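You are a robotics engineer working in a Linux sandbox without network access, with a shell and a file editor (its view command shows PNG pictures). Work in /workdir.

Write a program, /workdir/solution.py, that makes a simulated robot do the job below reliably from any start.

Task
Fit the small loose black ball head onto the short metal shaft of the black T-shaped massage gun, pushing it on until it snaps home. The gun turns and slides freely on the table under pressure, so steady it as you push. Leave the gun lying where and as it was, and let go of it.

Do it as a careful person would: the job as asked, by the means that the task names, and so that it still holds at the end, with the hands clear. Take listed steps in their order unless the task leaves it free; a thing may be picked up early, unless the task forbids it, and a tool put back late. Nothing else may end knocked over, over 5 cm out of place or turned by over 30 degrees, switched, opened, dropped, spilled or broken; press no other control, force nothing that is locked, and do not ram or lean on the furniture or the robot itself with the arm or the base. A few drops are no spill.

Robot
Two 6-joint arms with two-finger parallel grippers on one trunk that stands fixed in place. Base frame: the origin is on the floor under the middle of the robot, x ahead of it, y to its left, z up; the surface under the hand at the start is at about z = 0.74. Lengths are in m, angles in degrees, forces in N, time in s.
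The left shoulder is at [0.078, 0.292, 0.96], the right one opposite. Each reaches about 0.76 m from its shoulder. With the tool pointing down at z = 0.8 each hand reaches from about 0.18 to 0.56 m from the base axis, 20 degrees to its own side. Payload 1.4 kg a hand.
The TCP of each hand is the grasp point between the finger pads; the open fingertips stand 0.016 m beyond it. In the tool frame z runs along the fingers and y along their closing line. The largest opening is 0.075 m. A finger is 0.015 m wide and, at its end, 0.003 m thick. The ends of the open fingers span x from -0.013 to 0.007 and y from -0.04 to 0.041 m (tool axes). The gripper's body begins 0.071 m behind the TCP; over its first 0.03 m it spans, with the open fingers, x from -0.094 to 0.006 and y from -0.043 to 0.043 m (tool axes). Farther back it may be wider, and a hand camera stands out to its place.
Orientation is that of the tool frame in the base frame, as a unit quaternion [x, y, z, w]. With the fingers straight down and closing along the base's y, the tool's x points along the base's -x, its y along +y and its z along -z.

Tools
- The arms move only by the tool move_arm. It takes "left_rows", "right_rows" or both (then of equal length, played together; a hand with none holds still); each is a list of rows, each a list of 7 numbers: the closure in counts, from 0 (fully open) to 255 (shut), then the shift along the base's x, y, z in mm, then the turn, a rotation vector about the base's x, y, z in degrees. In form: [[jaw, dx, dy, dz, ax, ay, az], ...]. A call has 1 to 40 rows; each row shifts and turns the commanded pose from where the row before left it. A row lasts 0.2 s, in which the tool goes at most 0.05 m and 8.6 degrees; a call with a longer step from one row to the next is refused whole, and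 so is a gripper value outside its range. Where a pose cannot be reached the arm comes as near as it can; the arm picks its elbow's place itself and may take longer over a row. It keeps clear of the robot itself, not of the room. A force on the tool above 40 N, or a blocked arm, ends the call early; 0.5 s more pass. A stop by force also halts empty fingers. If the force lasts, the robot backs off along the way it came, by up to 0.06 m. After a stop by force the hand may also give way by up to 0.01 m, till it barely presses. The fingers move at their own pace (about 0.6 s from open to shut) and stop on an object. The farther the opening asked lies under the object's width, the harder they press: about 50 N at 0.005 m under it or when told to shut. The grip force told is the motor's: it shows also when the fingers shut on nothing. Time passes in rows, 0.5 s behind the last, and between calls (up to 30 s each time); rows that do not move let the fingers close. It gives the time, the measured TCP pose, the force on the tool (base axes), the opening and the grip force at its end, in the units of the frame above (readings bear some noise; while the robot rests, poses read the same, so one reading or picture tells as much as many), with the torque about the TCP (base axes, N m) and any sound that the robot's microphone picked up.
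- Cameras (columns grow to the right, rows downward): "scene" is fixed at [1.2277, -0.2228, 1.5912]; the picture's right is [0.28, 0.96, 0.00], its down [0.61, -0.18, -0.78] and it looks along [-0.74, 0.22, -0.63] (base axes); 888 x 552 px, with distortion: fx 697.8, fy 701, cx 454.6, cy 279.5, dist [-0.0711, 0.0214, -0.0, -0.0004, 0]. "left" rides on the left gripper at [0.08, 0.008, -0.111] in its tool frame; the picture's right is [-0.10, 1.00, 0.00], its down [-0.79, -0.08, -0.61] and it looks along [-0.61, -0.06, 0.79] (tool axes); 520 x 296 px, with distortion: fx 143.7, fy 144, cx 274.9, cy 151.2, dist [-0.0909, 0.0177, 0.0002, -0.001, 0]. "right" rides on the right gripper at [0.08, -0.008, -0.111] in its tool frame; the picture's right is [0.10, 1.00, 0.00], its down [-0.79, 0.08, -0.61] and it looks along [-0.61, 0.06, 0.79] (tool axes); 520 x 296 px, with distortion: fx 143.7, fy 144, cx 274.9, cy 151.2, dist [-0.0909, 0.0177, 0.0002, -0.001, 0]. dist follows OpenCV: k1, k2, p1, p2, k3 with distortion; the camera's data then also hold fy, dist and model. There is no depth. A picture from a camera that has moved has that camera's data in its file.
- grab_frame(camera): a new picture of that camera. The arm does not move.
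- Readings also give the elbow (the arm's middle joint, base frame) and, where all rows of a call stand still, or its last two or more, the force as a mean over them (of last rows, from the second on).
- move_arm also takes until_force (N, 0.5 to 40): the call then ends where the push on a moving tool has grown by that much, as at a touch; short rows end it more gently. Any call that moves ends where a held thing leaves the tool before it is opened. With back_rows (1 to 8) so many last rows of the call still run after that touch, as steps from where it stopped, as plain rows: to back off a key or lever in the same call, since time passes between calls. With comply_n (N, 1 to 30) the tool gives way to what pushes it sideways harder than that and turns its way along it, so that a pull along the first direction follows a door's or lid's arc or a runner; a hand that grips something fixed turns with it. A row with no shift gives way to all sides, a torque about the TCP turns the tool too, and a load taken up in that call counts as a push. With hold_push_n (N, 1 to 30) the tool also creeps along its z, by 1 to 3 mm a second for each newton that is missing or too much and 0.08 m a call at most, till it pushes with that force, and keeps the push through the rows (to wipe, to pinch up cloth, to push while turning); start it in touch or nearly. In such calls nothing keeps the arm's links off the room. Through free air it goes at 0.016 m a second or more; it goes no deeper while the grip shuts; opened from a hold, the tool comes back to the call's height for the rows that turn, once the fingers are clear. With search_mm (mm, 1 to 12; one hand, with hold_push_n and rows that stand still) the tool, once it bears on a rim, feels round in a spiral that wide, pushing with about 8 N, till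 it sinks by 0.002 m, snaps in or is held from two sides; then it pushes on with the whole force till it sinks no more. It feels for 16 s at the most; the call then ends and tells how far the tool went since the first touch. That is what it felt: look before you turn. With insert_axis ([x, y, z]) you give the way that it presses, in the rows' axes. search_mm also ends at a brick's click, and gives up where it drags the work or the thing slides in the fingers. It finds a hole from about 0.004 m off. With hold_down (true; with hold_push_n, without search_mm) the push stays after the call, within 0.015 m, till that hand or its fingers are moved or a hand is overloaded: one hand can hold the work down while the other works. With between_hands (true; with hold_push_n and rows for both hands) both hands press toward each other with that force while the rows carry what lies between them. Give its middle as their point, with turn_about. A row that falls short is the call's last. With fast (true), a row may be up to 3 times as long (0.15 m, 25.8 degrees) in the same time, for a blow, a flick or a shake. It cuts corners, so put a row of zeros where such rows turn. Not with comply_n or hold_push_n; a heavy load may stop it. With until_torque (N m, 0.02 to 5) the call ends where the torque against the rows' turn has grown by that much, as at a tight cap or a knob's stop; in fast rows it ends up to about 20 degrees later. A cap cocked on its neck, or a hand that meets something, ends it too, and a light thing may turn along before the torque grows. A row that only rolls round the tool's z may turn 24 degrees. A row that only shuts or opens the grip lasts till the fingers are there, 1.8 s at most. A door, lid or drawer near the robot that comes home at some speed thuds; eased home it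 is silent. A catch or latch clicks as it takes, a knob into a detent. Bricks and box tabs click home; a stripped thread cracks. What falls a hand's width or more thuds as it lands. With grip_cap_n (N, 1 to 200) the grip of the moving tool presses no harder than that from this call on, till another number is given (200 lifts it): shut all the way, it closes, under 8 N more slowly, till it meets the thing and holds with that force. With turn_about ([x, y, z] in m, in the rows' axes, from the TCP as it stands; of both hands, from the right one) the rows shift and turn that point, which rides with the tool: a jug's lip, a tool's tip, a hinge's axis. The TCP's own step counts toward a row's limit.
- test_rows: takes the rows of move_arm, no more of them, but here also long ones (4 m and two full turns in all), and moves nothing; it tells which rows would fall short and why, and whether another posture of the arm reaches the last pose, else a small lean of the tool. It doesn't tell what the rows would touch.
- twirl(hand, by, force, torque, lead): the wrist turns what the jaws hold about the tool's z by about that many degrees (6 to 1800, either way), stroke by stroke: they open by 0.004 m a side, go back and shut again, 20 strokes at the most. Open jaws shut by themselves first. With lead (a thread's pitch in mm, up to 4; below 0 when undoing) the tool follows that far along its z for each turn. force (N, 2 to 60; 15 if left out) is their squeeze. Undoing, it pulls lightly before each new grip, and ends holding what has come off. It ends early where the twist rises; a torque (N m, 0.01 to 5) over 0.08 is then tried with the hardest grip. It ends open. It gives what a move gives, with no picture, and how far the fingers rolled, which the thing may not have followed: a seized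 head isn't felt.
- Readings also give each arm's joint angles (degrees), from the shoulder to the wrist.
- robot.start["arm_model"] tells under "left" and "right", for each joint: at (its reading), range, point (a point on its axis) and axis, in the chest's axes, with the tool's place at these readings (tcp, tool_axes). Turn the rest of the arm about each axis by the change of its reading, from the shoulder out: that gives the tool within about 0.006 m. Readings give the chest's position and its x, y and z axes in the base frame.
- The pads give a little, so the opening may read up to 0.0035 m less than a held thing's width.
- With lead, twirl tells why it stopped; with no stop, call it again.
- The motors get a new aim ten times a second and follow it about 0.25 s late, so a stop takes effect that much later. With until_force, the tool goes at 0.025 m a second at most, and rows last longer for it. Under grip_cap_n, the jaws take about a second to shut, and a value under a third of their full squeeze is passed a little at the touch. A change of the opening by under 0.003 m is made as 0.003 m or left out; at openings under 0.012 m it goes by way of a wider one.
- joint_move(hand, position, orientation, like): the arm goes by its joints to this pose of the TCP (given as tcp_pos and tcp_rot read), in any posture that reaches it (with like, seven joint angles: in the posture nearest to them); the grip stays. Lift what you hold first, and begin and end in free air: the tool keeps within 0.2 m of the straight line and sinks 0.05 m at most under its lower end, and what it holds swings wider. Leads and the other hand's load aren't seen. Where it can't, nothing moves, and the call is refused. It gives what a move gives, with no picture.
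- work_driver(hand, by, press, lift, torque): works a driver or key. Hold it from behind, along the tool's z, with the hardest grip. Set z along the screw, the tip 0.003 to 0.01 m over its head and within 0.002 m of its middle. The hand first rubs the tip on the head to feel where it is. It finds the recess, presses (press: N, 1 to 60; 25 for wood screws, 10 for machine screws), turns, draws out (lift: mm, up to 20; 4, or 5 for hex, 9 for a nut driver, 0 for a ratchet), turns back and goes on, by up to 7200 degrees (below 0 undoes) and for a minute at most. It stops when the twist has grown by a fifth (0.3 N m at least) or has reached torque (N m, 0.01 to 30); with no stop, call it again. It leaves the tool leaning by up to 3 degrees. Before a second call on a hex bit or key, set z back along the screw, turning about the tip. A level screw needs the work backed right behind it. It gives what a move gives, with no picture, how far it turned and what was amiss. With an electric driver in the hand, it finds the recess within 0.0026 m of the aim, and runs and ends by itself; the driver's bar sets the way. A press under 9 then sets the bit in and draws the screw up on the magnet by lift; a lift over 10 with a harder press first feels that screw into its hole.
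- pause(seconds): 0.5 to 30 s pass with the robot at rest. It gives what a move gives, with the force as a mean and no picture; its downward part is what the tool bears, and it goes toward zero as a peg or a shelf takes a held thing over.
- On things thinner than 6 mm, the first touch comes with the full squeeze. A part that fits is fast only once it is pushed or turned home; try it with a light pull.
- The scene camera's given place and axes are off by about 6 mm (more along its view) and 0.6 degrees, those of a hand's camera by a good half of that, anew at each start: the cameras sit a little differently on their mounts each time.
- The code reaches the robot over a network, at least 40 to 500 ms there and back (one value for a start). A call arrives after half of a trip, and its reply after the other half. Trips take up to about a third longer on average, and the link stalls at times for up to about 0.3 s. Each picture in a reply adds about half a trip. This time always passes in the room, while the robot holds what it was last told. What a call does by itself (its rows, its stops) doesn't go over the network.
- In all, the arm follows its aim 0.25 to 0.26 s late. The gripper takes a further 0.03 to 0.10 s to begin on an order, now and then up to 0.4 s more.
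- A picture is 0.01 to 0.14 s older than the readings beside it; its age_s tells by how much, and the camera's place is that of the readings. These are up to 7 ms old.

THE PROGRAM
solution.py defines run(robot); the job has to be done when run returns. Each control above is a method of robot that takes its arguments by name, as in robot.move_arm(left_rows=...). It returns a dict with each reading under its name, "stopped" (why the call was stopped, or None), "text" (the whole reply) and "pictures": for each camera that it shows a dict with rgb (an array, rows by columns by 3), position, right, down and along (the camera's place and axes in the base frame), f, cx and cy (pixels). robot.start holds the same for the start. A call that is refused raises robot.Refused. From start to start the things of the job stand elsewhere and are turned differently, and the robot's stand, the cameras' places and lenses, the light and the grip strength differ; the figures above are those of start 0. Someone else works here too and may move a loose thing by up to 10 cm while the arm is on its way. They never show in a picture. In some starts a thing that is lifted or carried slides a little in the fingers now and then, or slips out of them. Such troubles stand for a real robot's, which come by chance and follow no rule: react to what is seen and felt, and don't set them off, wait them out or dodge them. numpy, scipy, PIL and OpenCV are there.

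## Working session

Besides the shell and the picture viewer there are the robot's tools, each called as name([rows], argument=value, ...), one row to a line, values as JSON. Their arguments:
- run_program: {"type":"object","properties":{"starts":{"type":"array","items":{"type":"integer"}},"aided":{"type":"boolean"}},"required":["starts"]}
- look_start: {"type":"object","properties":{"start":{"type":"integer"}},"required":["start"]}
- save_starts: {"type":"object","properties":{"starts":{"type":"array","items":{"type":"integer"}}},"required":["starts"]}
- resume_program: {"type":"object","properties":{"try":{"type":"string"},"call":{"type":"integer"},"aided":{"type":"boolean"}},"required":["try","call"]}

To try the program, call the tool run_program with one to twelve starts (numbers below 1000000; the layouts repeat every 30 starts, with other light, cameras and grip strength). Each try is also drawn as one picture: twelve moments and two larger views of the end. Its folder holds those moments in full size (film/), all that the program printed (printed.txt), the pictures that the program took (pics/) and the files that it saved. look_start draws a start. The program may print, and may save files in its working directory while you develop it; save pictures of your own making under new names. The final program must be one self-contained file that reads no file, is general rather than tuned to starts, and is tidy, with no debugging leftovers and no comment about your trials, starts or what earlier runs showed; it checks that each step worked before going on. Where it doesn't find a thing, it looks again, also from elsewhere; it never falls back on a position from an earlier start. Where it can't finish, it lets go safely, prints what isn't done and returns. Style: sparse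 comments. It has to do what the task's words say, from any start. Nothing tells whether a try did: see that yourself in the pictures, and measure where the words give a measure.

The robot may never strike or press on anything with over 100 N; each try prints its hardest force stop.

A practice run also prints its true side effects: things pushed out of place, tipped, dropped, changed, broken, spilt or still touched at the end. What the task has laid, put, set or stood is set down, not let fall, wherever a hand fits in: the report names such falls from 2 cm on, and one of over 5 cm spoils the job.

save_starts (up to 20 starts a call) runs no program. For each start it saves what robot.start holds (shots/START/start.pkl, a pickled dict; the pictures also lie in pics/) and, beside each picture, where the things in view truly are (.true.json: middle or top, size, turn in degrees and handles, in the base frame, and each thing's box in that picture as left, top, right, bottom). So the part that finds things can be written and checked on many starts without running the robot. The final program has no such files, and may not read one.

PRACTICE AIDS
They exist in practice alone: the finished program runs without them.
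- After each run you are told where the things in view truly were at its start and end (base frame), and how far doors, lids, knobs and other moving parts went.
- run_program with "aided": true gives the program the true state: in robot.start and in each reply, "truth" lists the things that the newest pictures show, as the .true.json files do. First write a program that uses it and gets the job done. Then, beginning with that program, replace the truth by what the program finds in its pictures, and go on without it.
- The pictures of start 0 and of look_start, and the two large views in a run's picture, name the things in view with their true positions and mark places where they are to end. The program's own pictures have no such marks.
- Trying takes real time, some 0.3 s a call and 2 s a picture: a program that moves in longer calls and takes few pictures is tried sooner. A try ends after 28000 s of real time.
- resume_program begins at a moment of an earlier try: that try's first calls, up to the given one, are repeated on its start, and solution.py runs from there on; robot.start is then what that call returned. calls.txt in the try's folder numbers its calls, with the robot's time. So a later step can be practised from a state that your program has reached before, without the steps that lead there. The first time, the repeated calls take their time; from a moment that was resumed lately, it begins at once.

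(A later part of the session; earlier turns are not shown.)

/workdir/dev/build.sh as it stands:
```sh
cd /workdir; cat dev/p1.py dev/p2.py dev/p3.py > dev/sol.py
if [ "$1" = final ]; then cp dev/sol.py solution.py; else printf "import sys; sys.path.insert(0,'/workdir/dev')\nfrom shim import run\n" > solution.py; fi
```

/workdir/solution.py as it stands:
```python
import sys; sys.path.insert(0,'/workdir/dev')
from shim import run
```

```bash
cd /workdir; ls runs | tail -30; ls runs/089_start318; cut -c1-220 runs/089_start318/log.txt | head -330
```

```text
079_start303
079_start304
079_start305
079_start306
079_start307
079_start308
079_start309
079_start310
079_start311
080_start308
081_start308
082_start302
083_start198
084_start163
085_start308
086_start308
087_start198
088_start302
089_start312
089_start313
089_start314
089_start315
089_start316
089_start317
089_start318
089_start319
089_start320
089_start321
089_start322
089_start323
calls.txt
events.pkl
film
film.png
log.txt
pics
printed.txt
solution.py
L   0 scene ss c0 g82/100 b100/100 est[-116.7  106.    -8. ] true[-117.6  106.6   -6. ] tilt0/1 dg[-2.2  2.1 -0. ]0.5 db[-0.9  3.   0. ]
L   0 left  ss c10 g71/90 b100/100 l100/100 est[-116.9  105.8   -7.6] true[-117.6  106.6   -6. ] tilt0/1 dg[ 1.9 -0.9 -0.2]0.3 db[ 3.  0.  0.]
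L   0 right ss c3 g41/41 b100/100 r91/91 est[-117.   105.7   -7.5] true[-117.6  106.6   -6. ] tilt0/1 dg[ 2.4 -0.4 -0.3]0.4 db[ 3.6  0.5  0. ]
# survey
    1   7.2 move l8 p[  359.8   301.   1029.6] F[ 1.4  1.1  0.6] g75.0 true[-117.6  106.6   -6. ] t0 
    2   9.8 move r9 p[ 357.7 -300.8 1031.8] F[ 2.2 -1.1  1.5] g75.0 true[-117.6  106.6   -6. ] t0 
L   3 left  ss c4 g84/100 b100/100 l75/100 est[-116.8  106.1   -7.7] true[-117.6  106.6   -6. ] tilt0/1 dg[ 7.4 -2.9 -0.2]0.3 db[ 8.1 -2.1  0. ]
L   4 right ss c2 g99/100 b100/100 r70/100 est[-117.1  106.1   -7.8] true[-117.6  106.6   -6. ] tilt0/1 dg[ 7.  -2.5 -0.2]0.2 db[ 7.5 -1.9  0. ]
L   5 scene ss c0 g82/100 b100/100 est[-116.9  106.    -7.7] true[-117.6  106.6   -6. ] tilt0/1 dg[ 7.  -2.7 -0.2]0.2 db[ 7.6 -1.8  0. ]
# take_both
# fetch_ball
# locate gun
L   6 scene ss c0 g81/100 b100/100 est[-116.8  106.    -7.7] true[-117.6  106.6   -6. ] tilt0/1 dg[ 7.  -2.7 -0.2]0.2 db[ 7.6 -1.8  0. ]
# locate ball
L   7 scene ss c0 g82/100 b100/100 est[-116.8  106.    -7.6] true[-117.6  106.6   -6. ] tilt0/1 dg[ 7.  -2.8 -0.2]0.2 db[ 7.5 -1.8  0. ]
# plan 2.89 carrier left hold [-60.8 -38.2] 95/40/6 pick 20/-30/0 slide[-121  -23   60] 1.7s
    8  20.8 move l25 p[475.3 -64.8 829.1] F[-4.1  7.2  1.2] g75.0 true[-117.6  106.6   -6. ] t0 
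# close_in left ball [-1.   0.   8.5] [ 2.   0.7  1.6]
L   9 left  ss c7 g63/79 b100/100 l96/100 est[-117.   106.    -7.4] true[-117.6  106.6   -6. ] tilt0/1 dg[10.9 -6.5 -0.3]0.2 db[11.5 -5.8  0.1]
   10  23.1 move l5 p[476.4 -61.2 822. ] F[-3.5  5.1  1.4] g75.0 true[-117.6  106.6   -6. ] t0 
L  11 left  ss c2 g69/86 b100/100 l96/100 est[-117.2  105.9   -7.3] true[-117.6  106.6   -6. ] tilt0/1 dg[11.2 -6.4 -0.4]0.2 db[11.9 -5.8  0.1]
   12  25.6 move l6 p[477.3 -60.6 794.3] F[-1.2  0.8  1.7] g75.0 true[-117.6  106.6   -6. ] t0 
L  13 left  ss c4 g60/78 b100/100 l96/100 est[-117.4  105.9   -7.1] true[-117.6  106.6   -6. ] tilt0/1 dg[11.6 -6.4 -0.4]0.1 db[12.3 -5.9  0.1]
   14  27.9 move l5 p[477.8 -55.4 768.1] F[-3.4  4.3  1.7] g75.0 true[-117.6  106.6   -6. ] t0 
   15  29.4 move l4 p[479.6 -57.7 768.8] F[-1.7  2.   0.7] g75.0 true[-117.6  106.6   -6. ] t0 
   16  31.0 move l4 p[480.4 -59.1 772.1] F[-3.7  5.8  1. ] g75.0 true[-117.6  106.6   -6. ] t0 
L  17 left  ss c3 g55/73 b100/100 l96/100 est[-117.5  105.8   -7. ] true[-117.6  106.6   -6. ] tilt0/1 dg[11.4 -6.6 -0.5]0.1 db[12.2 -6.1  0.1]
   18  32.7 move l1 p[480.9 -59.6 772.9] F[-3.4  5.2  1.1] g55.0 true[-117.6  106.6   -6. ] t0 
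   19  34.2 move l4 p[480.8 -61.7 769. ] F[ 0.2 -0.5  0.3] g55.0 true[-117.6  106.6   -6. ] t0 
   20  35.7 move l4 p[478.8 -61.6 766.3] F[-0.5  1.   1.1] g55.0 true[-117.6  106.6   -6. ] t0 
L  21 left  ss c0 g49/68 b100/100 est[-117.6  105.7   -6.8] true[-117.6  106.6   -6. ] tilt0/1 dg[11.3 -6.6 -0.5]0.1 db[12.2 -6.1  0.1]
   22  37.8 move l4 p[478.5 -61.3 765.7] F[-1.4  1.9  1.1] g55.0 true[-117.6  106.6   -6. ] t0 
L  23 left  ss c1 g50/68 b100/100 est[-117.7  105.6   -6.7] true[-117.6  106.6   -6. ] tilt0/1 dg[11.2 -6.6 -0.6]0.1 db[12.2 -6.1  0.2]
   24  39.9 move l4 p[478.3 -59.6 764.4] F[ 0.9 -2.1  0.3] g55.0 true[-117.6  106.6   -6. ] t0 
   25  41.4 move l4 p[478.5 -59.5 764.3] F[-2.2  3.6  1.3] g55.0 true[-117.6  106.6   -6. ] t0 
   26  42.9 move l4 p[478.5 -59.5 764.3] F[-2.2  3.1  1.2] g55.0 true[-117.6  106.6   -6. ] t0 
   27  44.5 move l4 p[479.1 -61.6 764.1] F[-1.6  2.4  1.3] g55.0 true[-117.6  106.6   -6. ] t0 
L  28 left  ss c0 g47/67 b100/100 est[-117.9  105.5   -6.6] true[-117.6  106.6   -6. ] tilt0/1 dg[11.  -6.5 -0.6]0.0 db[12.1 -6.1  0.2]
   29  46.8 move l4 p[478.9 -61.2 764.1] F[-0.7  1.   0.7] g55.0 true[-117.6  106.6   -6. ] t0 
L  30 left  ss c0 g47/67 b100/100 est[-118.   105.4   -6.5] true[-117.6  106.6   -6. ] tilt0/1 dg[10.9 -6.4 -0.6]0.0 db[12.1 -6.   0.2]
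   31  48.9 move l4 p[476.9 -58.8 763.1] F[-2.1  3.1  0.6] g55.0 true[-117.6  106.6   -6. ] t0 
   32  50.4 move l4 p[477.8 -59.2 764.3] F[-2.7  5.2  0.3] g55.0 true[-117.6  106.6   -6. ] t0 
   33  51.9 move l4 p[478.4 -59.4 764.4] F[-1.9  2.8  0.4] g55.0 true[-117.6  106.6   -6. ] t0 
   34  53.5 move l4 p[479.7 -61.6 766.6] F[-2.9  4.3  0.4] g55.0 true[-117.6  106.6   -6. ] t0 
   35  55.0 move l4 p[479.6 -61.6 766.6] F[ 1.6 -2.2 -0.3] g55.0 true[-117.6  106.6   -6. ] t0 
   36  56.5 move l4 p[479.  -60.6 765. ] F[ 1.1 -1.9 -0.1] g55.0 true[-117.6  106.6   -6. ] t0 
L  37 left  ss c0 g48/68 b100/100 est[-118.   105.4   -6.4] true[-117.6  106.6   -6. ] tilt0/1 dg[10.8 -6.4 -0.7]0.0 db[12.1 -6.   0.2]
   38  58.4 move l1 p[478.6 -60.2 764.9] F[-1.3  2.   0.4] g46.1 true[-117.6  106.6   -6. ] t0 
   39  60.0 move l4 p[479.  -60.1 764.7] F[-3.2  4.4  1. ] g46.1 true[-117.6  106.6   -6. ] t0 
   40  61.5 move l4 p[479.4 -61.7 764.1] F[ 0.6 -1.5 -0.2] g46.1 true[-117.6  106.6   -6. ] t0 
   41  63.0 move l4 p[479.3 -61.9 763.5] F[ 2.  -2.9  0. ] g46.1 true[-117.6  106.6   -6. ] t0 
   42  64.5 move l4 p[479.5 -61.7 763.3] F[-1.1  1.3  1. ] g46.1 true[-117.6  106.6   -6. ] t0 
   43  66.1 move l4 p[478.7 -60.2 761.4] F[ 0.  -0.8  0.3] g46.1 true[-117.6  106.6   -6. ] t0 
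L  44 left  ss c1 g48/66 b100/100 est[-118.1  105.3   -6.3] true[-117.6  106.6   -6. ] tilt0/1 dg[10.9 -6.4 -0.7]-0.0 db[12.3 -6.1  0.2]
   45  68.2 move l4 p[478.8 -59.7 761.3] F[ 1.6 -3.1 -0.5] g46.1 true[-117.6  106.6   -6. ] t0 
   46  69.7 move l4 p[479.1 -59.6 761.1] F[-1.4  1.7  0.2] g46.1 true[-117.6  106.6   -6. ] t0 
   47  71.2 move l4 p[479.2 -59.6 761.4] F[-0.6  0.9 -0.2] g46.1 true[-117.6  106.6   -6. ] t0 
   48  72.8 move l4 p[479.1 -60.  761.6] F[-2.4  3.7  0.5] g46.1 true[-117.6  106.6   -6. ] t0 
L  49 left  ss c0 g48/66 b100/100 est[-118.2  105.2   -6.3] true[-117.6  106.6   -6. ] tilt0/1 dg[10.8 -6.4 -0.7]-0.0 db[12.2 -6.   0.2]
   50  74.9 move l1 p[479.2 -59.9 761.6] F[-2.1  2.6  0.7] g25.0 true[-118.4  107.3   -5. ] t2 
   51  76.7 move l5 p[478.  -57.1 809.6] F[ 3.1 -5.2 -3.6] g24.8 true[-115.4  106.2   42. ] t1 
L  52 left  ss c1 g63/82 b48/50 est[-116.7  105.4   40. ] true[-115.4  106.2   42. ] tilt1/1 dg[10.9 -6.3 -0.7]-0.1 db[12.6 -6.5 -1.4]
# locate gun
L  53 scene ss c6 g82/100 b38/42 est[-115.9  106.1   41.6] true[-115.4  106.2   42. ] tilt1/1 dg[11.1 -6.7 -0.7]0.1 db[12.1 -6.7  0.2]
# plan 1.73 carrier left hold [-60.8 -38.2] 95/40/6 pick 20/-29/0  0.1s
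   54  83.1 move l19 p[ 457.6  254.4  907.2] F[ 3.8 -2.3 -0.2] g24.8 true[143.1 -72.9 142. ] t2 
   55  87.2 move r17 p[ 561.5   66.3  831.4] F[ 5.   2.7  0.9] g75.0 true[187.5 -44.7 142. ] t2 
# close_in right gun [ 0.  0.  6.] [ 2.5  1.5  2.5]
L  56 right sh c0 g78/97 r66/100 est[197.1 -27.3 139.5] true[201.7 -31.9 142. ] tilt2/1 dg[ 11.   0.   0.]-0.5 db[14.3 -3.6 -3. ]
   57  89.7 move r1 p[ 561.4   67.5  831.3] F[-0.7 -0.8  1. ] g75.0 true[201.7 -31.9 142. ] t2 
# locate gun
L  58 scene ss c3 g84/97 b23/23 est[202.4 -27.2 141.3] true[201.7 -31.9 142. ] tilt2/1 dg[12.6 -5.4 -0.2]-0.4 db[11.6 -5.5 -1.5]
#  no plan
#  no plan
# put_ball_back
   59  94.6 move r10 p[ 571.8 -206.6  825. ] F[ 8.6  0.2 -2.5] g75.0 true[202.5 -32.6 142. ] t2 
   60  98.7 move l17 p[441.7 -24.6 827.3] F[ 3.5 -3.   1.2] g24.8 true[   2.7  172.9   57. ] t30 
   61 101.0 move l8 p[439.  -19.4 774. ] F[ 0.6 -0.6  1.6] g24.8 true[   9.1  171.1    4. ] t29 
   62 102.6 move l4 p[437.2 -16.  769.8] F[ 0.2 -0.5  0.9] g24.8 true[  12.   171.3    0. ] t29 
L  63 left  hs c0 b50/50 est[  7.7 170.4  -2.3] true[  12.   171.3    0. ] tilt29/1 dg[12.6 -5.4 -0.2]-0.4 db[15.4 -7.1  0.6]
   64 104.7 move l4 p[435.7 -14.3 764.3] F[ 0.  -0.4  1.4] g24.8 true[ 14.8 171.4  -6. ] t29 
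   65 106.2 move l4 p[436.2 -14.4 763.9] F[-0.6 -0.7  3.2] g24.8 true[ 14.8 171.4  -6. ] t29 
   66 107.8 move l4 p[436.6 -14.5 763.6] F[-4.   2.4  3.1] g24.8 true[ 14.1 170.7  -6. ] t29 
   67 109.3 move l4 p[436.9 -14.5 763.5] F[ 1.7 -2.9  4. ] g24.8 true[ 14.1 170.7  -6. ] t29 
# release_ball
   68 110.4 move l1 p[439.9 -15.  760.3] F[-2.9  1.1  2.4] g34.7 true[ 14.  172.1  -6. ] t21 
   69 111.5 move l1 p[440.8 -16.6 757.9] F[ 0.2 -1.   0.9] g74.9 true[ 14.  172.1  -6. ] t22 
   70 113.3 move l5 p[438.  -11.1 804.2] F[ 5.1 -5.3 -2.6] g74.9 true[ 14.  172.1  -6. ] t22 
L  71 left  hs c0 b100/100 l98/100 est[  9.3 170.6  -8.9] true[ 14.  172.1  -6. ] tilt22/1 dg[12.8 -5.5 -0.2]-0.4 db[16.3 -7.1  0. ]
L  72 right sh c5 g54/100 r39/100 est[  9.  170.5  -8.2] true[ 14.  172.1  -6. ] tilt22/1 dg[12.  -6.1 -0.3]-0.5 db[15.5 -7.5  0. ]
# fetch_ball
# locate gun
L  73 scene ss c1 g88/100 b96/96 est[ 11.4 171.6  -8.1] true[ 14.  172.1  -6. ] tilt22/1 dg[12.  -6.4 -0.3]-0.6 db[13.1 -6.7  0. ]
# locate ball
L  74 scene ss c0 g88/100 b96/96 est[ 11.4 171.6  -8. ] true[ 14.  172.1  -6. ] tilt22/1 dg[12.  -6.4 -0.3]-0.6 db[13.1 -6.7  0. ]
# roll [-3.4 -1.5 -0.5] believed tilt 28 true 22
#  no plan
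#  no plan
# draw_gun_near
   75 123.8 move l29 p[ 639.5   55.3  829.8] F[-4.1  1.7  0.8] g74.9 true[ 14.  172.1  -6. ] t22 
# close_in left gun [ 0.  0.  6.] [ 2.5  1.5  2.5]
L  76 left  sh c4 g82/100 l62/100 est[ 11.5 171.6  -8.3] true[ 14.  172.1  -6. ] tilt22/1 dg[12.8 -6.9 -0.3]-0.6 db[13.7 -7.1  0. ]
   77 126.2 move l5 p[ 639.3   74.6  820.8] F[-2.9  1.2  0.7] g74.9 true[ 14.  172.1  -6. ] t22 
L  78 left  sh c1 g78/83 l61/100 est[ 11.5 171.7  -8.3] true[ 14.  172.1  -6. ] tilt22/1 dg[13.1 -7.  -0.3]-0.6 db[13.8 -7.2  0. ]
   79 128.7 move l6 p[ 638.4   76.   786.9] F[-0.6  0.1  2. ] g74.9 true[ 14.  172.1  -6. ] t22 
L  80 left  sh c1 g73/100 l66/100 est[ 11.6 171.7  -8.3] true[ 14.  172.1  -6. ] tilt22/1 dg[13.1 -7.1 -0.3]-0.6 db[13.9 -7.2  0. ]
L  81 scene ss c0 g60/69 b67/67 est[ 11.7 171.6  -8.5] true[ 14.  172.1  -6. ] tilt22/1 dg[13.1 -7.2 -0.2]-0.6 db[13.9 -7.2  0. ]
# close_in left gun [ 0.  0.  6.] [ 2.5  1.5  2.5]
   82 131.1 move l1 p[ 637.5   76.1  784.7] F[-4.1  2.2  1.8] g63.8 true[ 14.  172.1  -6. ] t22 
   83 133.0 move l6 p[ 635.5   76.3  756.1] F[-3.5  1.8  1.8] g63.8 true[ 14.  172.1  -6. ] t22 
   84 134.6 move l4 p[ 635.5   74.1  754.7] F[-9.1  5.5  1.9] g63.8 true[ 14.  172.1  -6. ] t22 
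   85 136.1 move l4 p[ 635.5   74.1  754.7] F[-1.   1.6  0.9] g63.8 true[ 14.  172.1  -6. ] t22 
   86 137.6 move l4 p[ 635.3   74.1  754.9] F[-4.2  2.9  0.4] g63.8 true[ 14.  172.1  -6. ] t22 
   87 139.1 move l4 p[ 635.5   73.3  755.6] F[-5.6  3.7  0.7] g63.8 true[ 14.  172.1  -6. ] t22 
L  88 left  sh c7 g35/78 est[ 11.7 171.6  -8.6] true[ 14.  172.1  -6. ] tilt22/1 dg[13.2 -7.4 -0.2]-0.6 db[14.  -7.4  0. ]
   89 141.4 move l4 p[ 635.4   70.6  758.5] F[-7.9  5.4  1.4] g63.8 true[ 14.  172.1  -6. ] t22 
L  90 left  hh c0  est[ 11.7 171.6  -8.6] true[ 14.  172.1  -6. ] tilt22/1 dg[13.2 -7.4 -0.2]-0.6 db[14.  -7.4  0. ]
   91 143.7 move l1 p[ 635.5   70.   760.1] F[-0.8  0.6  1. ] g38.4 true[ -8.8 179.4  -8. ] t22 
L  92 left  hh c0  est[ 11.7 171.6  -8.6] true[ -8.8 179.4  -8. ] tilt22/1 dg[ 10.6 -15.3  -2.2]5.4 db[14.  -7.4  0. ]
# slide_gun 0.02
# step_aside right
   93 146.9 move l9 p[ 581.5   72.1  760.9] F[ 5.9 -1.3  0.4] g38.2 true[-39.6 138.7  -9. ] t22 
L  94 left  hh c0  est[-25.7 132.8  -8.6] true[-39.6 138.7  -9. ] tilt22/2 dg[  7.9 -14.   -3. ]5.3 db[14.  -7.4  0. ]
L  95 scene ss c3 g46/57 b44/44 est[-37.7 136.5  -8.5] true[-39.6 138.7  -9. ] tilt22/2 dg[11.7 -8.9 -2.9]0.9 db[13.9 -7.4  0. ]
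# release_gun
   96 149.2 move l1 p[ 582.5   71.1  761.6] F[ 5.7 -2.2  0.2] g64.2 true[-37.8 138.4  -6. ] t22 
# step_aside right
   97 150.9 move l5 p[ 571.7   73.2  805.6] F[ 0.7  1.4 -3.3] g64.2 true[-37.8 138.4  -6. ] t22 
# locate gun
L  98 scene ss c0 g58/79 b100/100 est[-39.  137.4  -8.8] true[-37.8 138.4  -6. ] tilt22/1 dg[13.4 -7.6 -0. ]-0.4 db[13.9 -7.5  0. ]
# locate ball
L  99 scene ss c0 g59/79 b100/100 est[-38.9 137.4  -8.9] true[-37.8 138.4  -6. ] tilt22/1 dg[13.3 -7.6  0. ]-0.4 db[13.9 -7.4  0. ]
# plan 3.31 carrier left hold [-60.8 -37.8] 96/45/6 pick 41/-2/0  1.5s
  100 154.8 move l1 p[ 571.3   73.   805.7] F[-0.2  0.9 -2.6] g75.0 true[-37.8 138.4  -6. ] t22 
  101 161.1 move l27 p[442.3 -25.5 828.9] F[-2.   3.2  1. ] g75.0 true[-37.8 138.4  -6. ] t22 
# close_in left ball [-1.   0.   8.5] [ 2.   0.7  1.6]
L 102 left  hs c0 b100/100 l98/100 est[-38.9 137.4  -8.9] true[-37.8 138.4  -6. ] tilt22/1 dg[13.3 -7.8  0. ]-0.4 db[13.9 -7.6  0.1]
  103 163.4 move l5 p[434.7 -17.3 823. ] F[-3.5  4.2  0.2] g75.0 true[-37.8 138.4  -6. ] t22 
L 104 left  hs c0 b100/100 l96/100 est[-38.9 137.4  -8.9] true[-37.8 138.4  -6. ] tilt22/1 dg[13.4 -7.8  0. ]-0.4 db[14.  -7.6  0.1]
  105 166.0 move l6 p[435.  -16.6 798.2] F[-1.3  0.8  1.5] g75.0 true[-37.8 138.4  -6. ] t22 
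L 106 left  hs c1 b100/100 l95/100 est[-38.9 137.4  -8.9] true[-37.8 138.4  -6. ] tilt22/1 dg[13.5 -7.8  0. ]-0.4 db[14.1 -7.6  0.1]
  107 168.3 move l5 p[435.  -15.9 773.5] F[ 0.7 -0.7  1.9] g75.0 true[-37.8 138.4  -6. ] t22 
L 108 left  hs c0 b100/100 l93/100 est[-38.9 137.4  -8.9] true[-37.8 138.4  -6. ] tilt22/1 dg[13.5 -7.9  0. ]-0.4 db[14.1 -7.7  0.1]
  109 170.1 move l1 p[435.1 -15.1 772.7] F[-0.4  0.1  1.4] g55.0 true[-37.8 138.4  -6. ] t22 
  110 171.6 move l4 p[436.  -16.  767.9] F[-0.9 -0.1  1.3] g55.0 true[-37.8 138.4  -6. ] t22 
L 111 left  hs c1 b100/100 est[-38.9 137.3  -8.9] true[-37.8 138.4  -6. ] tilt22/1 dg[13.6 -7.9  0. ]-0.4 db[14.2 -7.6  0.1]
  112 173.3 move l1 p[436.2 -16.1 767.8] F[ 0.2 -0.8  1.4] g46.1 true[-37.8 138.4  -6. ] t22 
  113 174.8 move l4 p[437.8 -16.2 765.9] F[ 0.3 -1.2  1.4] g46.1 true[-37.8 138.4  -6. ] t22 
  114 176.3 move l4 p[437.5 -16.3 765.3] F[-0.4 -0.4  1.7] g46.1 true[-37.8 138.4  -6. ] t22 
L 115 left  hs c0 b100/100 est[-38.9 137.3  -8.9] true[-37.8 138.4  -6. ] tilt22/1 dg[13.6 -7.9  0. ]-0.4 db[14.2 -7.6  0.1]
  116 178.5 move l4 p[435.5 -13.3 761.4] F[ 1.2 -2.1  0.3] g46.1 true[-37.8 138.4  -6. ] t22 
  117 180.0 move l4 p[436.8 -14.9 762.5] F[ 0.5 -1.   0.4] g46.1 true[-37.8 138.4  -6. ] t22 
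  118 181.6 move l4 p[436.8 -14.8 762.5] F[-3.1  2.   0.8] g46.1 true[-37.8 138.4  -6. ] t22 
  119 183.1 move l4 p[436.5 -15.4 762.7] F[ 0.5 -0.5  0.1] g46.1 true[-37.8 138.4  -6. ] t22 
  120 184.6 move l4 p[436.7 -15.1 762.7] F[-2.   1.9 -0.1] g46.1 true[-37.8 138.4  -6. ] t22 
  121 186.2 move l4 p[437.5 -16.3 765.8] F[-5.3  5.6  0.5] g46.1 true[-37.8 138.4  -6. ] t22 
  122 187.7 move l4 p[437.8 -15.9 765.8] F[-1.5  1.2  0.6] g46.1 true[-37.8 138.4  -6. ] t22 
< truncated lines 196-208 >
...true[-37.8 138.4  -6. ] t22 
L 136 left  hs c0 b100/100 est[-38.9 137.4  -8.9] true[-37.8 138.4  -6. ] tilt22/1 dg[13.6 -7.9  0. ]-0.4 db[14.2 -7.7  0.1]
  137 206.8 move l4 p[436.4 -15.7 764.1] F[ 1.4 -1.5  0.5] g46.1 true[-37.8 138.4  -6. ] t22 
  138 208.4 move l4 p[436.7 -15.4 764. ] F[-2.   2.2  0.9] g46.1 true[-37.8 138.4  -6. ] t22 
  139 209.9 move l4 p[436.7 -15.4 763.9] F[-1.6  1.2  0.4] g46.1 true[-37.8 138.4  -6. ] t22 
  140 211.4 move l4 p[436.3 -15.8 763.9] F[-0.6  0.6  0.8] g46.1 true[-37.8 138.4  -6. ] t22 
  141 213.0 move l4 p[436.  -16.5 764. ] F[-2.3  2.8  0.9] g46.1 true[-37.8 138.4  -6. ] t22 
L 142 left  hs c1 b100/100 est[-38.9 137.4  -8.9] true[-37.8 138.4  -6. ] tilt22/1 dg[13.5 -7.9  0. ]-0.4 db[14.1 -7.7  0.1]
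  143 215.2 move l1 p[436.3 -16.9 764. ] F[ 0.   0.5  0.7] g25.0 true[-39.2 138.2  -6. ] t22 
  144 216.9 move l5 p[432.5 -13.1 809.3] F[ 1.   0.6 -2. ] g25.0 true[-33.6 139.   38. ] t22 
L 145 left  hs c1 b46/48 est[-34.9 139.3  35.3] true[-33.6 139.   38. ] tilt22/1 dg[13.5 -8.   0. ]-0.4 db[13.8 -8.1  0.3]
# locate gun
L 146 scene ss c1 g83/100 b27/27 est[-35.  139.7  36.3] true[-34.4 139.6  38. ] tilt22/1 dg[13.5 -7.8 -0.4]-0.4 db[13.4 -7.2  0.7]
# plan 2.14 carrier left hold [-60.8 -37.8] 96/45/6 pick 20/-30/1  0.1s
  147 222.1 move l13 p[ 369.   169.5  804.9] F[ 2.9 -2.1 -0.5] g25.0 true[ 148.5   78.2   36. ] t22 
  148 224.8 move r10 p[ 592.7   58.4  831.1] F[-14.   -8.8   1. ] g75.0 true[ 148.5   78.2   36. ] t22 
# close_in right gun [ 0.  0.  6.] [ 2.5  1.5  2.5]
L 149 right sh c2 g79/90 r52/100 est[ 148.9   78.4   33.6] true[ 148.5   78.2   36. ] tilt22/1 dg[13.6 -7.5 -0.4]-0.4 db[14.2 -5.7 -1.9]
  150 227.5 move r7 p[ 584.9   66.6  793.1] F[-1.  -0.7  1.7] g75.0 true[ 148.5   78.2   36. ] t22 
L 151 right sh c3 g68/100 r79/100 est[ 149.    78.4   33.3] true[ 148.5   78.2   36. ] tilt22/1 dg[13.5 -7.5 -0.3]-0.4 db[14.1 -5.6 -1.9]
L 152 scene ss c1 g45/54 b19/21 est[ 149.1   80.1   34. ] true[ 148.5   78.2   36. ] tilt22/1 dg[13.6 -7.5 -0.1]-0.5 db[12.8 -6.5 -1. ]
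# close_in right gun [ 0.  0.  6.] [ 2.5  1.5  2.5]
  153 229.7 move r1 p[ 584.3   66.6  791.1] F[-4.1 -2.8  2. ] g64.0 true[ 148.5   78.2   36. ] t22 
  154 231.6 move r6 p[ 582.3   68.3  760.4] F[ 0.7  0.1  1.5] g64.0 true[ 148.5   78.2   36. ] t22 
L 155 right hh c0  est[ 149.2   80.1   34.1] true[ 148.5   78.2   36. ] tilt22/1 dg[13.6 -7.5 -0.1]-0.5 db[12.7 -6.4 -0.9]
  156 233.5 move r1 p[ 582.2   68.4  760.2] F[-3.2 -2.4  1.9] g37.1 true[ 152.1   70.5   36. ] t22 
L 157 right hh c0  est[ 149.2   80.1   34.1] true[ 152.1   70.5   36. ] tilt22/1 dg[14.9 -5.2 -0.1]-2.5 db[12.7 -6.4 -0.9]
# slide_gun 0.012
# fit_ball
  158 241.4 move l33 p[ 494.4  133.4  815.2] F[-1.  -0.7  1.2] g25.0 true[ 43.4 -11.3  50. ] t7 
L 159 left  ss c2 g54/56 b46/48 est[ 43.8 -11.6  49.3] true[ 43.4 -11.3  50. ] tilt7/1 dg[14.  -7.7 -0.1]-0.4 db[15.  -6.4 -1.2]
L 160 right hs c1 b25/33 est[ 43.6 -11.6  50. ] true[ 43.4 -11.3  50. ] tilt7/1 dg[13.8 -7.6 -0. ]-0.4 db[14.9 -6.5 -0.3]
L 161 scene ss c1 g40/46 b25/25 est[ 43.  -11.1  50.5] true[ 43.4 -11.3  50. ] tilt7/1 dg[13.9 -7.8 -0. ]0.1 db[14.6 -7.5  0.1]
# bring_ball [ 20.   0.  22.] [ 5.  5.  5.] ['left']
  162 244.9 move l6 p[ 486.8  130.4  789.4] F[ 0.8  0.4  1.2] g25.0 true[46.2 -4.6 24. ] t8 
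  163 246.4 move l4 p[ 482.6  130.   787.1] F[ 1.3  0.4  0.4] g25.0 true[48.8 -1.5 21. ] t8 
L 164 left  ss c6 g56/60 b46/50 est[49.7 -2.  21.3] true[48.8 -1.5 21. ] tilt8/1 dg[13.9 -9.2  0. ]0.2 db[13.9 -7.8  0.1]
# seek_shaft
# bring_ball [ 10.   0.   1.] [ 3.   2.   2.5]
  165 248.6 move l5 p[ 482.   119.9  768.7] F[-4.   0.8  1.4] g25.0 true[ 41.6   5.6   3. ] t8 
  166 250.2 move l4 p[ 488.   118.4  767.7] F[-2.   0.5  0.6] g27.5 true[ 35.7   1.4   3. ] t7 
L 167 left  ss c1 g54/60 b56/56 est[ 36.9   1.2   3. ] true[ 35.7   1.4   3. ] tilt7/1 dg[14.  -9.2  0.1]0.2 db[13.3 -8.1 -0. ]
L 168 right hs c1 b44/46 est[ 37.    1.2   2.6] true[ 35.7   1.4   3. ] tilt7/1 dg[13.9 -9.2 -0.1]0.1 db[13.3 -8.1 -0.5]
L 169 scene sh c0 g40/46 est[ 36.9   1.2   2.7] true[ 35.7   1.4   3. ] tilt7/1 dg[14.  -9.2  0. ]0.2 db[13.3 -8.1 -0.4]
# bring_ball [ 0.7  0.  -1.5] [ 1.8  1.   1.5]
  170 253.3 move l4 p[ 493.8  112.5  766.4] F[-1.9  1.2  1.4] g27.5 true[28.  -0.8  2. ] t7 
  171 254.8 move l4 p[ 493.8  112.5  766.3] F[ 1.1  1.3  1.9] g27.5 true[28.  -0.8  2. ] t7 
  172 256.4 move l4 p[ 493.8  112.5  766.1] F[-1.1  1.8  3.3] g27.5 true[28.  -0.8  2. ] t7 
  173 257.9 move l4 p[ 493.9  112.6  765.9] F[ 0.2  2.4  3.6] g27.5 true[28.  -0.8  2. ] t7 
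  174 259.4 move l4 p[ 494.1  112.7  765.8] F[-0.3  2.7  4.4] g27.5 true[28.  -0.8  2. ] t7 
L 175 left  ss c2 g56/58 b44/44 est[ 27.9   0.    2.2] true[28.  -0.8  2. ] tilt7/1 dg[14.2 -8.1 -0.1]-0.8 db[14.  -8.4  0. ]
L 176 right ss c16 g34/71 b38/40 est[28.  -0.   1.4] true[28.  -0.8  2. ] tilt7/1 dg[14.5 -8.2 -0. ]-1.1 db[14.3 -8.4 -0.8]
  177 262.0 move l4 p[ 494.1  112.7  765.6] F[ 1.9  2.7  4.6] g27.5 true[28.  -0.8  2. ] t6 
  178 263.6 move l4 p[ 494.   112.7  765.3] F[ 1.8  3.1  5. ] g27.5 true[28.  -0.8  2. ] t6 
  179 265.1 move l4 p[ 494.5  111.4  766.1] F[-7.1  2.6  7.3] g27.5 true[27.3 -0.1  2. ] t6 
L 180 left  ss c2 g52/57 b46/46 est[ 27.9   0.1   1.6] true[27.3 -0.1  2. ] tilt6/1 dg[14.6 -8.3 -0.1]-1.1 db[14.4 -7.7 -0.6]
L 181 right ss c2 g35/71 b38/38 est[ 27.9   0.1   1.2] true[27.3 -0.1  2. ] tilt6/1 dg[14.6 -8.4 -0.1]-1.0 db[14.4 -7.7 -1.1]
  182 267.6 move l4 p[ 494.4  111.4  766. ] F[-2.6  2.3  7.1] g27.5 true[27.3 -0.1  2. ] t6 
L 183 left  ss c1 g52/56 b46/46 est[ 28.1   0.1   1.4] true[27.3 -0.1  2. ] tilt6/1 dg[14.6 -8.4 -0.2]-1.0 db[14.3 -7.6 -0.9]
L 184 right ss c1 g34/71 b38/38 est[ 28.1   0.    1.2] true[ 27.9   0.6   2. ] tilt6/1 dg[13.6 -8.4 -0.2]-1.0 db[14.4 -7.6 -1.2]
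  185 270.2 move l4 p[ 494.4  111.5  765.7] F[-2.9  2.7  7.8] g27.5 true[ 27.9   0.6   1. ] t6 
L 186 left  ss c1 g51/56 b46/46 est[ 28.1   0.1   1.3] true[ 27.9   0.6   1. ] tilt6/1 dg[13.7 -8.4 -0.2]-1.0 db[14.4 -7.6 -0. ]
L 187 right ss c0 g35/71 b38/38 est[ 28.1   0.1   1.1] true[ 27.9   0.6   1. ] tilt6/1 dg[13.7 -8.4 -0.1]-1.0 db[14.4 -7.6 -0.2]
# bring_ball [ 0.7  0.   2.5] [ 1.8  1.   1.5]
  188 272.8 move l4 p[ 494.3  111.5  765.8] F[-1.1  1.7  6.9] g27.5 true[ 27.9   0.6   1. ] t6 
  189 274.4 move l4 p[ 494.4  111.5  766. ] F[-4.1  1.3  6.7] g27.5 true[ 27.9   0.6   2. ] t6 
  190 275.9 move l4 p[ 494.6  111.9  766.1] F[-5.7  1.3  6.8] g27.5 true[ 27.9   0.6   2. ] t6 
  191 277.4 move l4 p[ 494.6  112.2  766.4] F[-5.2  1.   5.9] g27.5 true[ 27.9   0.6   2. ] t6 
  192 279.0 move l4 p[ 494.6  112.2  766.5] F[-2.2  1.1  4.8] g27.5 true[ 27.9   0.6   2. ] t6 
L 193 left  ss c1 g54/56 b48/48 est[ 28.1   0.    1.6] true[ 27.9   0.6   2. ] tilt6/1 dg[13.7 -8.5 -0.1]-1.0 db[14.4 -7.6 -0.6]
L 194 right ss c0 g34/71 b35/38 est[ 28.1   0.1   1.5] true[ 27.9   0.6   2. ] tilt6/1 dg[13.7 -8.4 -0.2]-1.0 db[14.4 -7.6 -0.8]
# press 3 0
  195 282.2 move l7 p[ 495.6  110.2  767.6] F[-4.9  2.9  1.3] g27.5 r7 p[ 582.1   69.5  759.7] F[ 1.2 -1.6  2.5] g36.8 true[ 27.9   0.6   2. ] t7 
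L 196 left  ss c1 g53/56 b42/44 est[ 27.9   0.1   2.5] true[ 27.9   0.6   2. ] tilt7/1 dg[13.8 -8.  -0.3]-0.9 db[14.6 -7.4  0.1]
L 197 right ss c2 g38/72 b35/38 est[ 28.    0.2   2.4] true[ 27.9   0.6   2. ] tilt7/1 dg[13.6 -7.8 -0.2]-0.8 db[14.1 -7.2 -0. ]
# press 3 5
  198 285.2 move l6 p[ 495.1  110.4  767. ] F[-1.9  2.6  6.2] g27.5 r6 p[ 581.9   69.1  759.1] F[-0.9 -2.2  4.8] g36.6 true[27.3 -0.1  2. ] t7 
L 199 left  ss c1 g54/57 b44/44 est[ 27.9   0.1   2.6] true[27.3 -0.1  2. ] tilt7/1 dg[13.3 -7.8 -0.4]-0.7 db[13.  -7.2 -0. ]
L 200 right hs c0 b35/38 est[ 27.9   0.1   2.5] true[27.3 -0.1  2. ] tilt7/1 dg[13.2 -7.8 -0.5]-0.7 db[12.9 -7.2 -0.3]
# press -6 0
  201 288.5 move l7 p[ 493.8  113.7  767. ] F[ 2.1 -2.7  2.2] g27.5 r7 p[ 585.9   64.4  758.9] F[-9.5 -3.6  5.6] g36.6 true[29.5 -1.3  2. ] t7 
L 202 left  ss c2 g54/63 b46/46 est[28.6 -0.   2.6] true[29.5 -1.3  2. ] tilt7/1 dg[13.1 -6.5 -0.5]-1.5 db[13.3 -7.5 -0.2]
L 203 right ss c16 g34/75 b35/38 est[28.7 -0.1  2.6] true[29.5 -1.3  2. ] tilt7/1 dg[14.6 -8.1 -0.7]-1.4 db[14.8 -9.  -0.3]
# press 0 5
  204 291.5 move l6 p[ 494.6  111.6  765.9] F[-0.7  0.5  5.8] g27.5 r6 p[ 583.    68.7  759.3] F[ 0.6 -0.2  4.2] g36.6 true[28.7 -0.7  2. ] t7 
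L 205 left  ss c1 g50/51 b46/46 est[28.3 -0.1  2. ] true[28.7 -0.7  2. ] tilt7/1 dg[14.7 -8.5 -0.6]-1.4 db[15.1 -8.8 -0.8]
L 206 right ss c13 g35/75 b35/35 est[28.3 -0.   2.2] true[28.7 -0.7  2. ] tilt7/1 dg[13.6 -7.2 -0.4]-1.2 db[13.9 -7.6 -0.4]
# press 0 2.5
  207 294.1 move l4 p[ 495.   110.7  766.4] F[-5.5  0.9  3.9] g27.5 r4 p[ 583.3   68.9  759.6] F[-7.6 -4.7  3. ] g36.6 true[28.1 -1.4  2. ] t7 
L 208 left  ss c1 g55/56 b46/46 est[28.2 -0.1  2.2] true[28.1 -1.4  2. ] tilt7/1 dg[13.7 -7.6 -0.3]-1.1 db[13.  -8.  -0.2]
L 209 right hs c0 b35/38 est[28.2 -0.1  2.2] true[28.1 -1.4  2. ] tilt7/1 dg[13.8 -7.6 -0.3]-1.1 db[13.1 -8.  -0.2]
# regrip_ball
  210 296.4 move l1 p[ 495.5  111.9  764.8] F[-0.7  0.6  2.2] g44.6 true[28.7 -0.7  1. ] t1 
L 211 left  ss c0 g52/57 b92/92 est[ 28.7   0.2   1.7] true[28.7 -0.7  1. ] tilt1/1 dg[13.8 -7.5 -0.2]-1.1 db[13.6 -7.8  0.5]
L 212 right hs c0 b67/67 est[ 28.7   0.2   1.7] true[28. -0.  1.] tilt1/1 dg[13.8 -8.5 -0.2]-1.1 db[13.5 -7.7  0.4]
  213 299.2 move l4 p[ 492.7  111.7  761.2] F[-2.7  0.4  1.8] g44.6 true[28. -0.  1.] t1 
  214 300.7 move l4 p[ 491.7  112.8  760.6] F[-3.2  0.1  1.5] g44.6 true[28. -0.  1.] t1 
  215 302.2 move l4 p[ 493.3  110.9  764.9] F[-2.7  0.1  0.9] g44.6 true[28. -0.  1.] t1 
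  216 303.8 move l4 p[ 493.7  111.2  765. ] F[-4.4  0.   1.3] g44.6 true[28. -0.  1.] t1 
L 217 left  ss c4 g54/58 b90/90 est[ 28.8   0.2   1.5] true[28. -0.  1.] tilt1/1 dg[13.9 -8.3 -0.1]-1.1 db[13.7 -7.4  0.4]
  218 305.8 move l4 p[ 494.4  111.9  765.8] F[-4.7 -0.5  1.2] g44.6 true[28. -0.  1.] t1 
  219 307.3 move l4 p[ 495.4  112.3  766.1] F[-5.  -0.5  1.8] g44.6 true[28. -0.  1.] t1 
L 220 left  ss c0 g52/55 b92/92 est[ 28.8   0.2   1.6] true[28. -0.  1.] tilt1/1 dg[14.  -8.2 -0.1]-1.1 db[13.7 -7.4  0.5]
L 221 left  ss c0 g52/55 b92/92 est[ 28.8   0.2   1.6] true[28. -0.  1.] tilt1/1 dg[14.  -8.3 -0.1]-1.1 db[13.7 -7.4  0.5]
L 222 right hs c0 b62/65 est[ 28.8   0.2   1.6] true[28. -0.  1.] tilt1/1 dg[14.  -8.3 -0.1]-1.1 db[13.7 -7.4  0.5]
  223 310.0 move l1 p[ 495.8  112.7  766.1] F[-3.4 -0.3  1.5] g27.5 true[28. -0.  1.] t1 
# press 4 5
  224 312.3 move l8 p[ 495.8  110.2  765.5] F[-0.9  1.8  5. ] g27.5 r8 p[ 581.5   69.6  758.3] F[ 1.4 -1.9  6.9] g36.6 true[27.3 -0.8  1. ] t1 
L 225 left  ss c2 g54/56 b44/44 est[28.  -0.1  1.5] true[27.3 -0.8  1. ] tilt1/1 dg[13.7 -8.7 -0.2]-1.2 db[13.2 -8.2  0.3]
L 226 right ss c2 g36/74 b35/35 est[ 28.1   0.    1.6] true[27.3 -0.8  1. ] tilt1/1 dg[13.3 -8.4 -0.3]-1.1 db[12.6 -8.   0.3]
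# press 7 11
  227 315.5 move l7 p[ 495.5  110.8  764.3] F[-4.1  2.9  9.8] g27.5 r7 p[ 580.2   69.7  757.5] F[ 4.  -2.  10.4] g36.6 true[27.3 -0.8  1. ] t1 
L 228 left  ss c1 g54/56 b46/46 est[27.9 -0.   1.6] true[27.3 -0.8  1. ] tilt1/1 dg[13.2 -8.3 -0.6]-1.0 db[12.6 -8.1 -0.1]
L 229 right ss c3 g37/73 b35/35 est[ 27.9   0.    1.5] true[27.3 -0.8  1. ] tilt1/1 dg[12.8 -8.5 -0.5]-0.9 db[12.1 -8.2 -0.1]
# press 7 17
  230 319.1 move l6 p[ 494.1  111.7  764.8] F[-3.9  3.3 16.1] g27.5 r6 p[ 583.3   71.   760.5] F[ 1.1 -3.6 12.5] g36.6 true[28.7 -0.7  0. ] t1 ('!!', {'stopped': 'stopped in row 6 (right hand): the arm was blocked; the c
# press 0 0
  231 320.8 move l5 p[ 494.4  112.   764.8] F[-3.4  0.2  1.1] g27.5 r5 p[ 583.    70.   759.6] F[ 1.4  0.4  3.2] g36.6 true[28.7 -0.7  0. ] t1 
# release_ball
  232 321.9 move l1 p[ 494.5  112.2  764.8] F[-3.1  0.2  1.1] g44.6 true[28.7 -0.7  0. ] t1 
  233 323.5 move l4 p[ 490.9  129.8  801. ] F[ 2.  -0.7 -3.3] g44.6 true[28.7 -0.7  0. ] t1 
L 234 left  ss c4 g57/60 b90/90 est[28.6 -0.1  0.4] true[28.7 -0.7  0. ] tilt1/1 dg[12.9 -8.7 -0.5]-0.7 db[12.8 -8.9 -0.2]
L 235 right hs c2 b67/67 est[28.7 -0.2  0.6] true[28.7 -0.7  0. ] tilt1/1 dg[13.6 -8.4 -0.3]-0.7 db[13.5 -8.5  0.2]
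# leave_gun
# slide_gun 0.005
# step_aside left
  236 326.2 move l4 p[ 505.4  193.6  833.5] F[ 2.4 -0.7 -1.6] g44.6 true[28.7 -0.7  0. ] t1 
  237 327.6 move r3 p[ 593.2   72.3  759.7] F[-2.2 -0.8  3.4] g36.6 true[ 28.    0.8   0. ] t1 
L 238 right hs c0 b67/67 est[28.7 -0.2  0.6] true[ 28.    0.8   0. ] tilt1/1 dg[ 15.5 -11.3  -0.1]-0.9 db[16.1 -9.9  0.4]
L 239 scene sh c2 g43/47 est[28.6 -0.2  0.6] true[ 28.    0.8   0. ] tilt1/1 dg[14.1 -9.4  0.1]-0.3 db[14.5 -8.1  0.6]
# release_gun
  240 330.0 move r1 p[ 593.5   73.4  758.7] F[ 2.4  2.8  2.6] g63.5 true[ 28.7   0.1   0. ] t1 
# step_aside left
  241 331.7 move r5 p[ 583.4   62.9  783.3] F[-7.6 -5.  -0.7] g63.7 true[ 28.    0.6   0. ] t1 
# clear_hands
# step_aside left
# step_aside right
  242 333.4 move r4 p[ 536.7   33.6  868.5] F[ 1.2  1.3 -1.9] g63.7 true[ 28.    0.6   0. ] t1 
# locate gun
L 243 scene ss c18 g82/99 b81/81 est[28.5 -0.1  0.1] true[ 28.    0.6   0. ] tilt1/1 dg[14.1 -9.4 -0.4]-0.1 db[14.3 -8.4 -0.4]
  244 335.2 move l1 p[ 506.1  193.9  834.1] F[ 3.6  0.  -1.5] g74.6 true[ 28.    0.6   0. ] t1 
  245 338.4 move r7 p[ 442.4 -108.9  904.9] F[ 5.2  2.7  1.2] g63.7 true[ 28.    0.6   0. ] t1 
  246 342.8 move l18 p[ 598.9   62.8  825.7] F[-3.7  4.   2.1] g74.6 true[ 28.    0.6   0. ] t1 
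# close_in left gun [ 0.  0.  6.] [ 2.5  1.5  2.5]
L 247 left  ss c4 g74/75 b58/60 l73/100 est[28.8 -0.1  0. ] true[ 28.    0.6   0. ] tilt1/1 dg[14.1 -9.7 -0.5]-0.2 db[14.1 -8.6 -0.6]
  248 345.0 move l5 p[ 590.1   74.3  815.5] F[-7.1  3.8  0.8] g74.6 true[ 28.    0.6   0. ] t1 
L 249 left  ss c6 g79/96 b90/90 l86/100 est[28.9 -0.1  0.1] true[ 28.    0.6   0. ] tilt1/1 dg[14.2 -9.6 -0.6]-0.1 db[14.2 -8.4 -0.7]
  250 347.5 move l6 p[ 590.8   76.7  784.9] F[-1.6  0.5  2. ] g74.6 true[ 28.    0.6   0. ] t1 
L 251 left  ss c1 g70/99 b88/90 l93/100 est[28.9 -0.1  0. ] true[ 28.    0.6   0. ] tilt1/1 dg[14.2 -9.6 -0.6]-0.1 db[14.2 -8.4 -0.7]
L 252 scene sh c1 g56/67 est[28.9 -0.1  0. ] true[ 28.    0.6   0. ] tilt1/1 dg[14.1 -9.6 -0.4]-0.2 db[14.2 -8.4 -0.5]
# close_in left gun [ 0.  0.  6.] [ 2.5  1.5  2.5]
  253 350.0 move l1 p[ 591.5   76.5  784.4] F[-3.2  2.   1.8] g64.6 true[ 28.    0.6   0. ] t1 
  254 351.9 move l6 p[ 592.6   77.9  758.4] F[-0.7 -0.3  2.2] g64.6 true[ 28.    0.6   0. ] t1 
  255 353.4 move l4 p[ 590.5   78.9  755. ] F[-0.1 -0.6  1.4] g64.6 true[ 28.    0.6   0. ] t1 
L 256 left  hs c0 b79/90 est[28.9 -0.1  0. ] true[ 28.    0.6   0. ] tilt1/1 dg[14.1 -9.6 -0.4]-0.2 db[14.1 -8.4 -0.5]
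  257 355.7 move l1 p[ 590.7   78.6  755.5] F[-3.4  1.   2.4] g39.8 true[27.5 -0.3 -1. ] t1 
L 258 left  hs c1 b75/90 est[28.9 -0.1  0. ] true[27.5 -0.3 -1. ] tilt1/1 dg[14.8 -9.2 -1.4]0.1 db[13.8 -8.2 -0.6]
# slide_gun 0.005
# step_aside right
  259 358.4 move l7 p[ 628.    73.4  757.8] F[ 2.1 -1.   2.8] g38.7 true[28.   0.6 -2. ] t1 
L 260 left  hs c0 b75/90 est[28.9 -0.1  0. ] true[28.   0.6 -2. ] tilt1/1 dg[ 16.5 -10.2  -1.9]1.5 db[15.8 -9.5  0.1]
```

```bash
cd /workdir; bash dev/build.sh final; awk 'length>120' solution.py | wc -l; wc -l solution.py; grep -n "open(\|import\|print(\|pickle\|truth\|/workdir" solution.py; python - <<'E'
import ast,re
src=open('/workdir/solution.py').read()
t=ast.parse(src)
names=[]
for n in ast.walk(t):
    if isinstance(n,(ast.FunctionDef,ast.ClassDef)): names.append(n.name)
for n in t.body:
    if isinstance(n,ast.Assign):
        for tg in n.targets:
            for x in ast.walk(tg):
                if isinstance(x,ast.Name): names.append(x.id)
for n in names:
    if len(re.findall(r'\b'+n+r'\b',src))<2: print('unused',n)
E
python -m pyflakes solution.py 2>&1 | head; mkdir -p dev/old090; cp dev/p?.py dev/old090/; cp solution.py dev/old090/solution.py; md5sum solution.py
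```

```text
0
1538 solution.py
6:from contextlib import suppress
7:from itertools import product
9:import cv2
10:import numpy as np
11:from scipy.ndimage import binary_opening, distance_transform_edt, map_coordinates, median_filter
12:from scipy.spatial.distance import cdist
13:from scipy.spatial.transform import Rotation
1538:    print(f"Not done: {'the gun is not back in place' if job.snapped else 'the ball head is not fitted'} ({reason}).")
unused run
python3.13: No module named pyflakes
02ae99477d126c94f3288e54f829e916  solution.py
```

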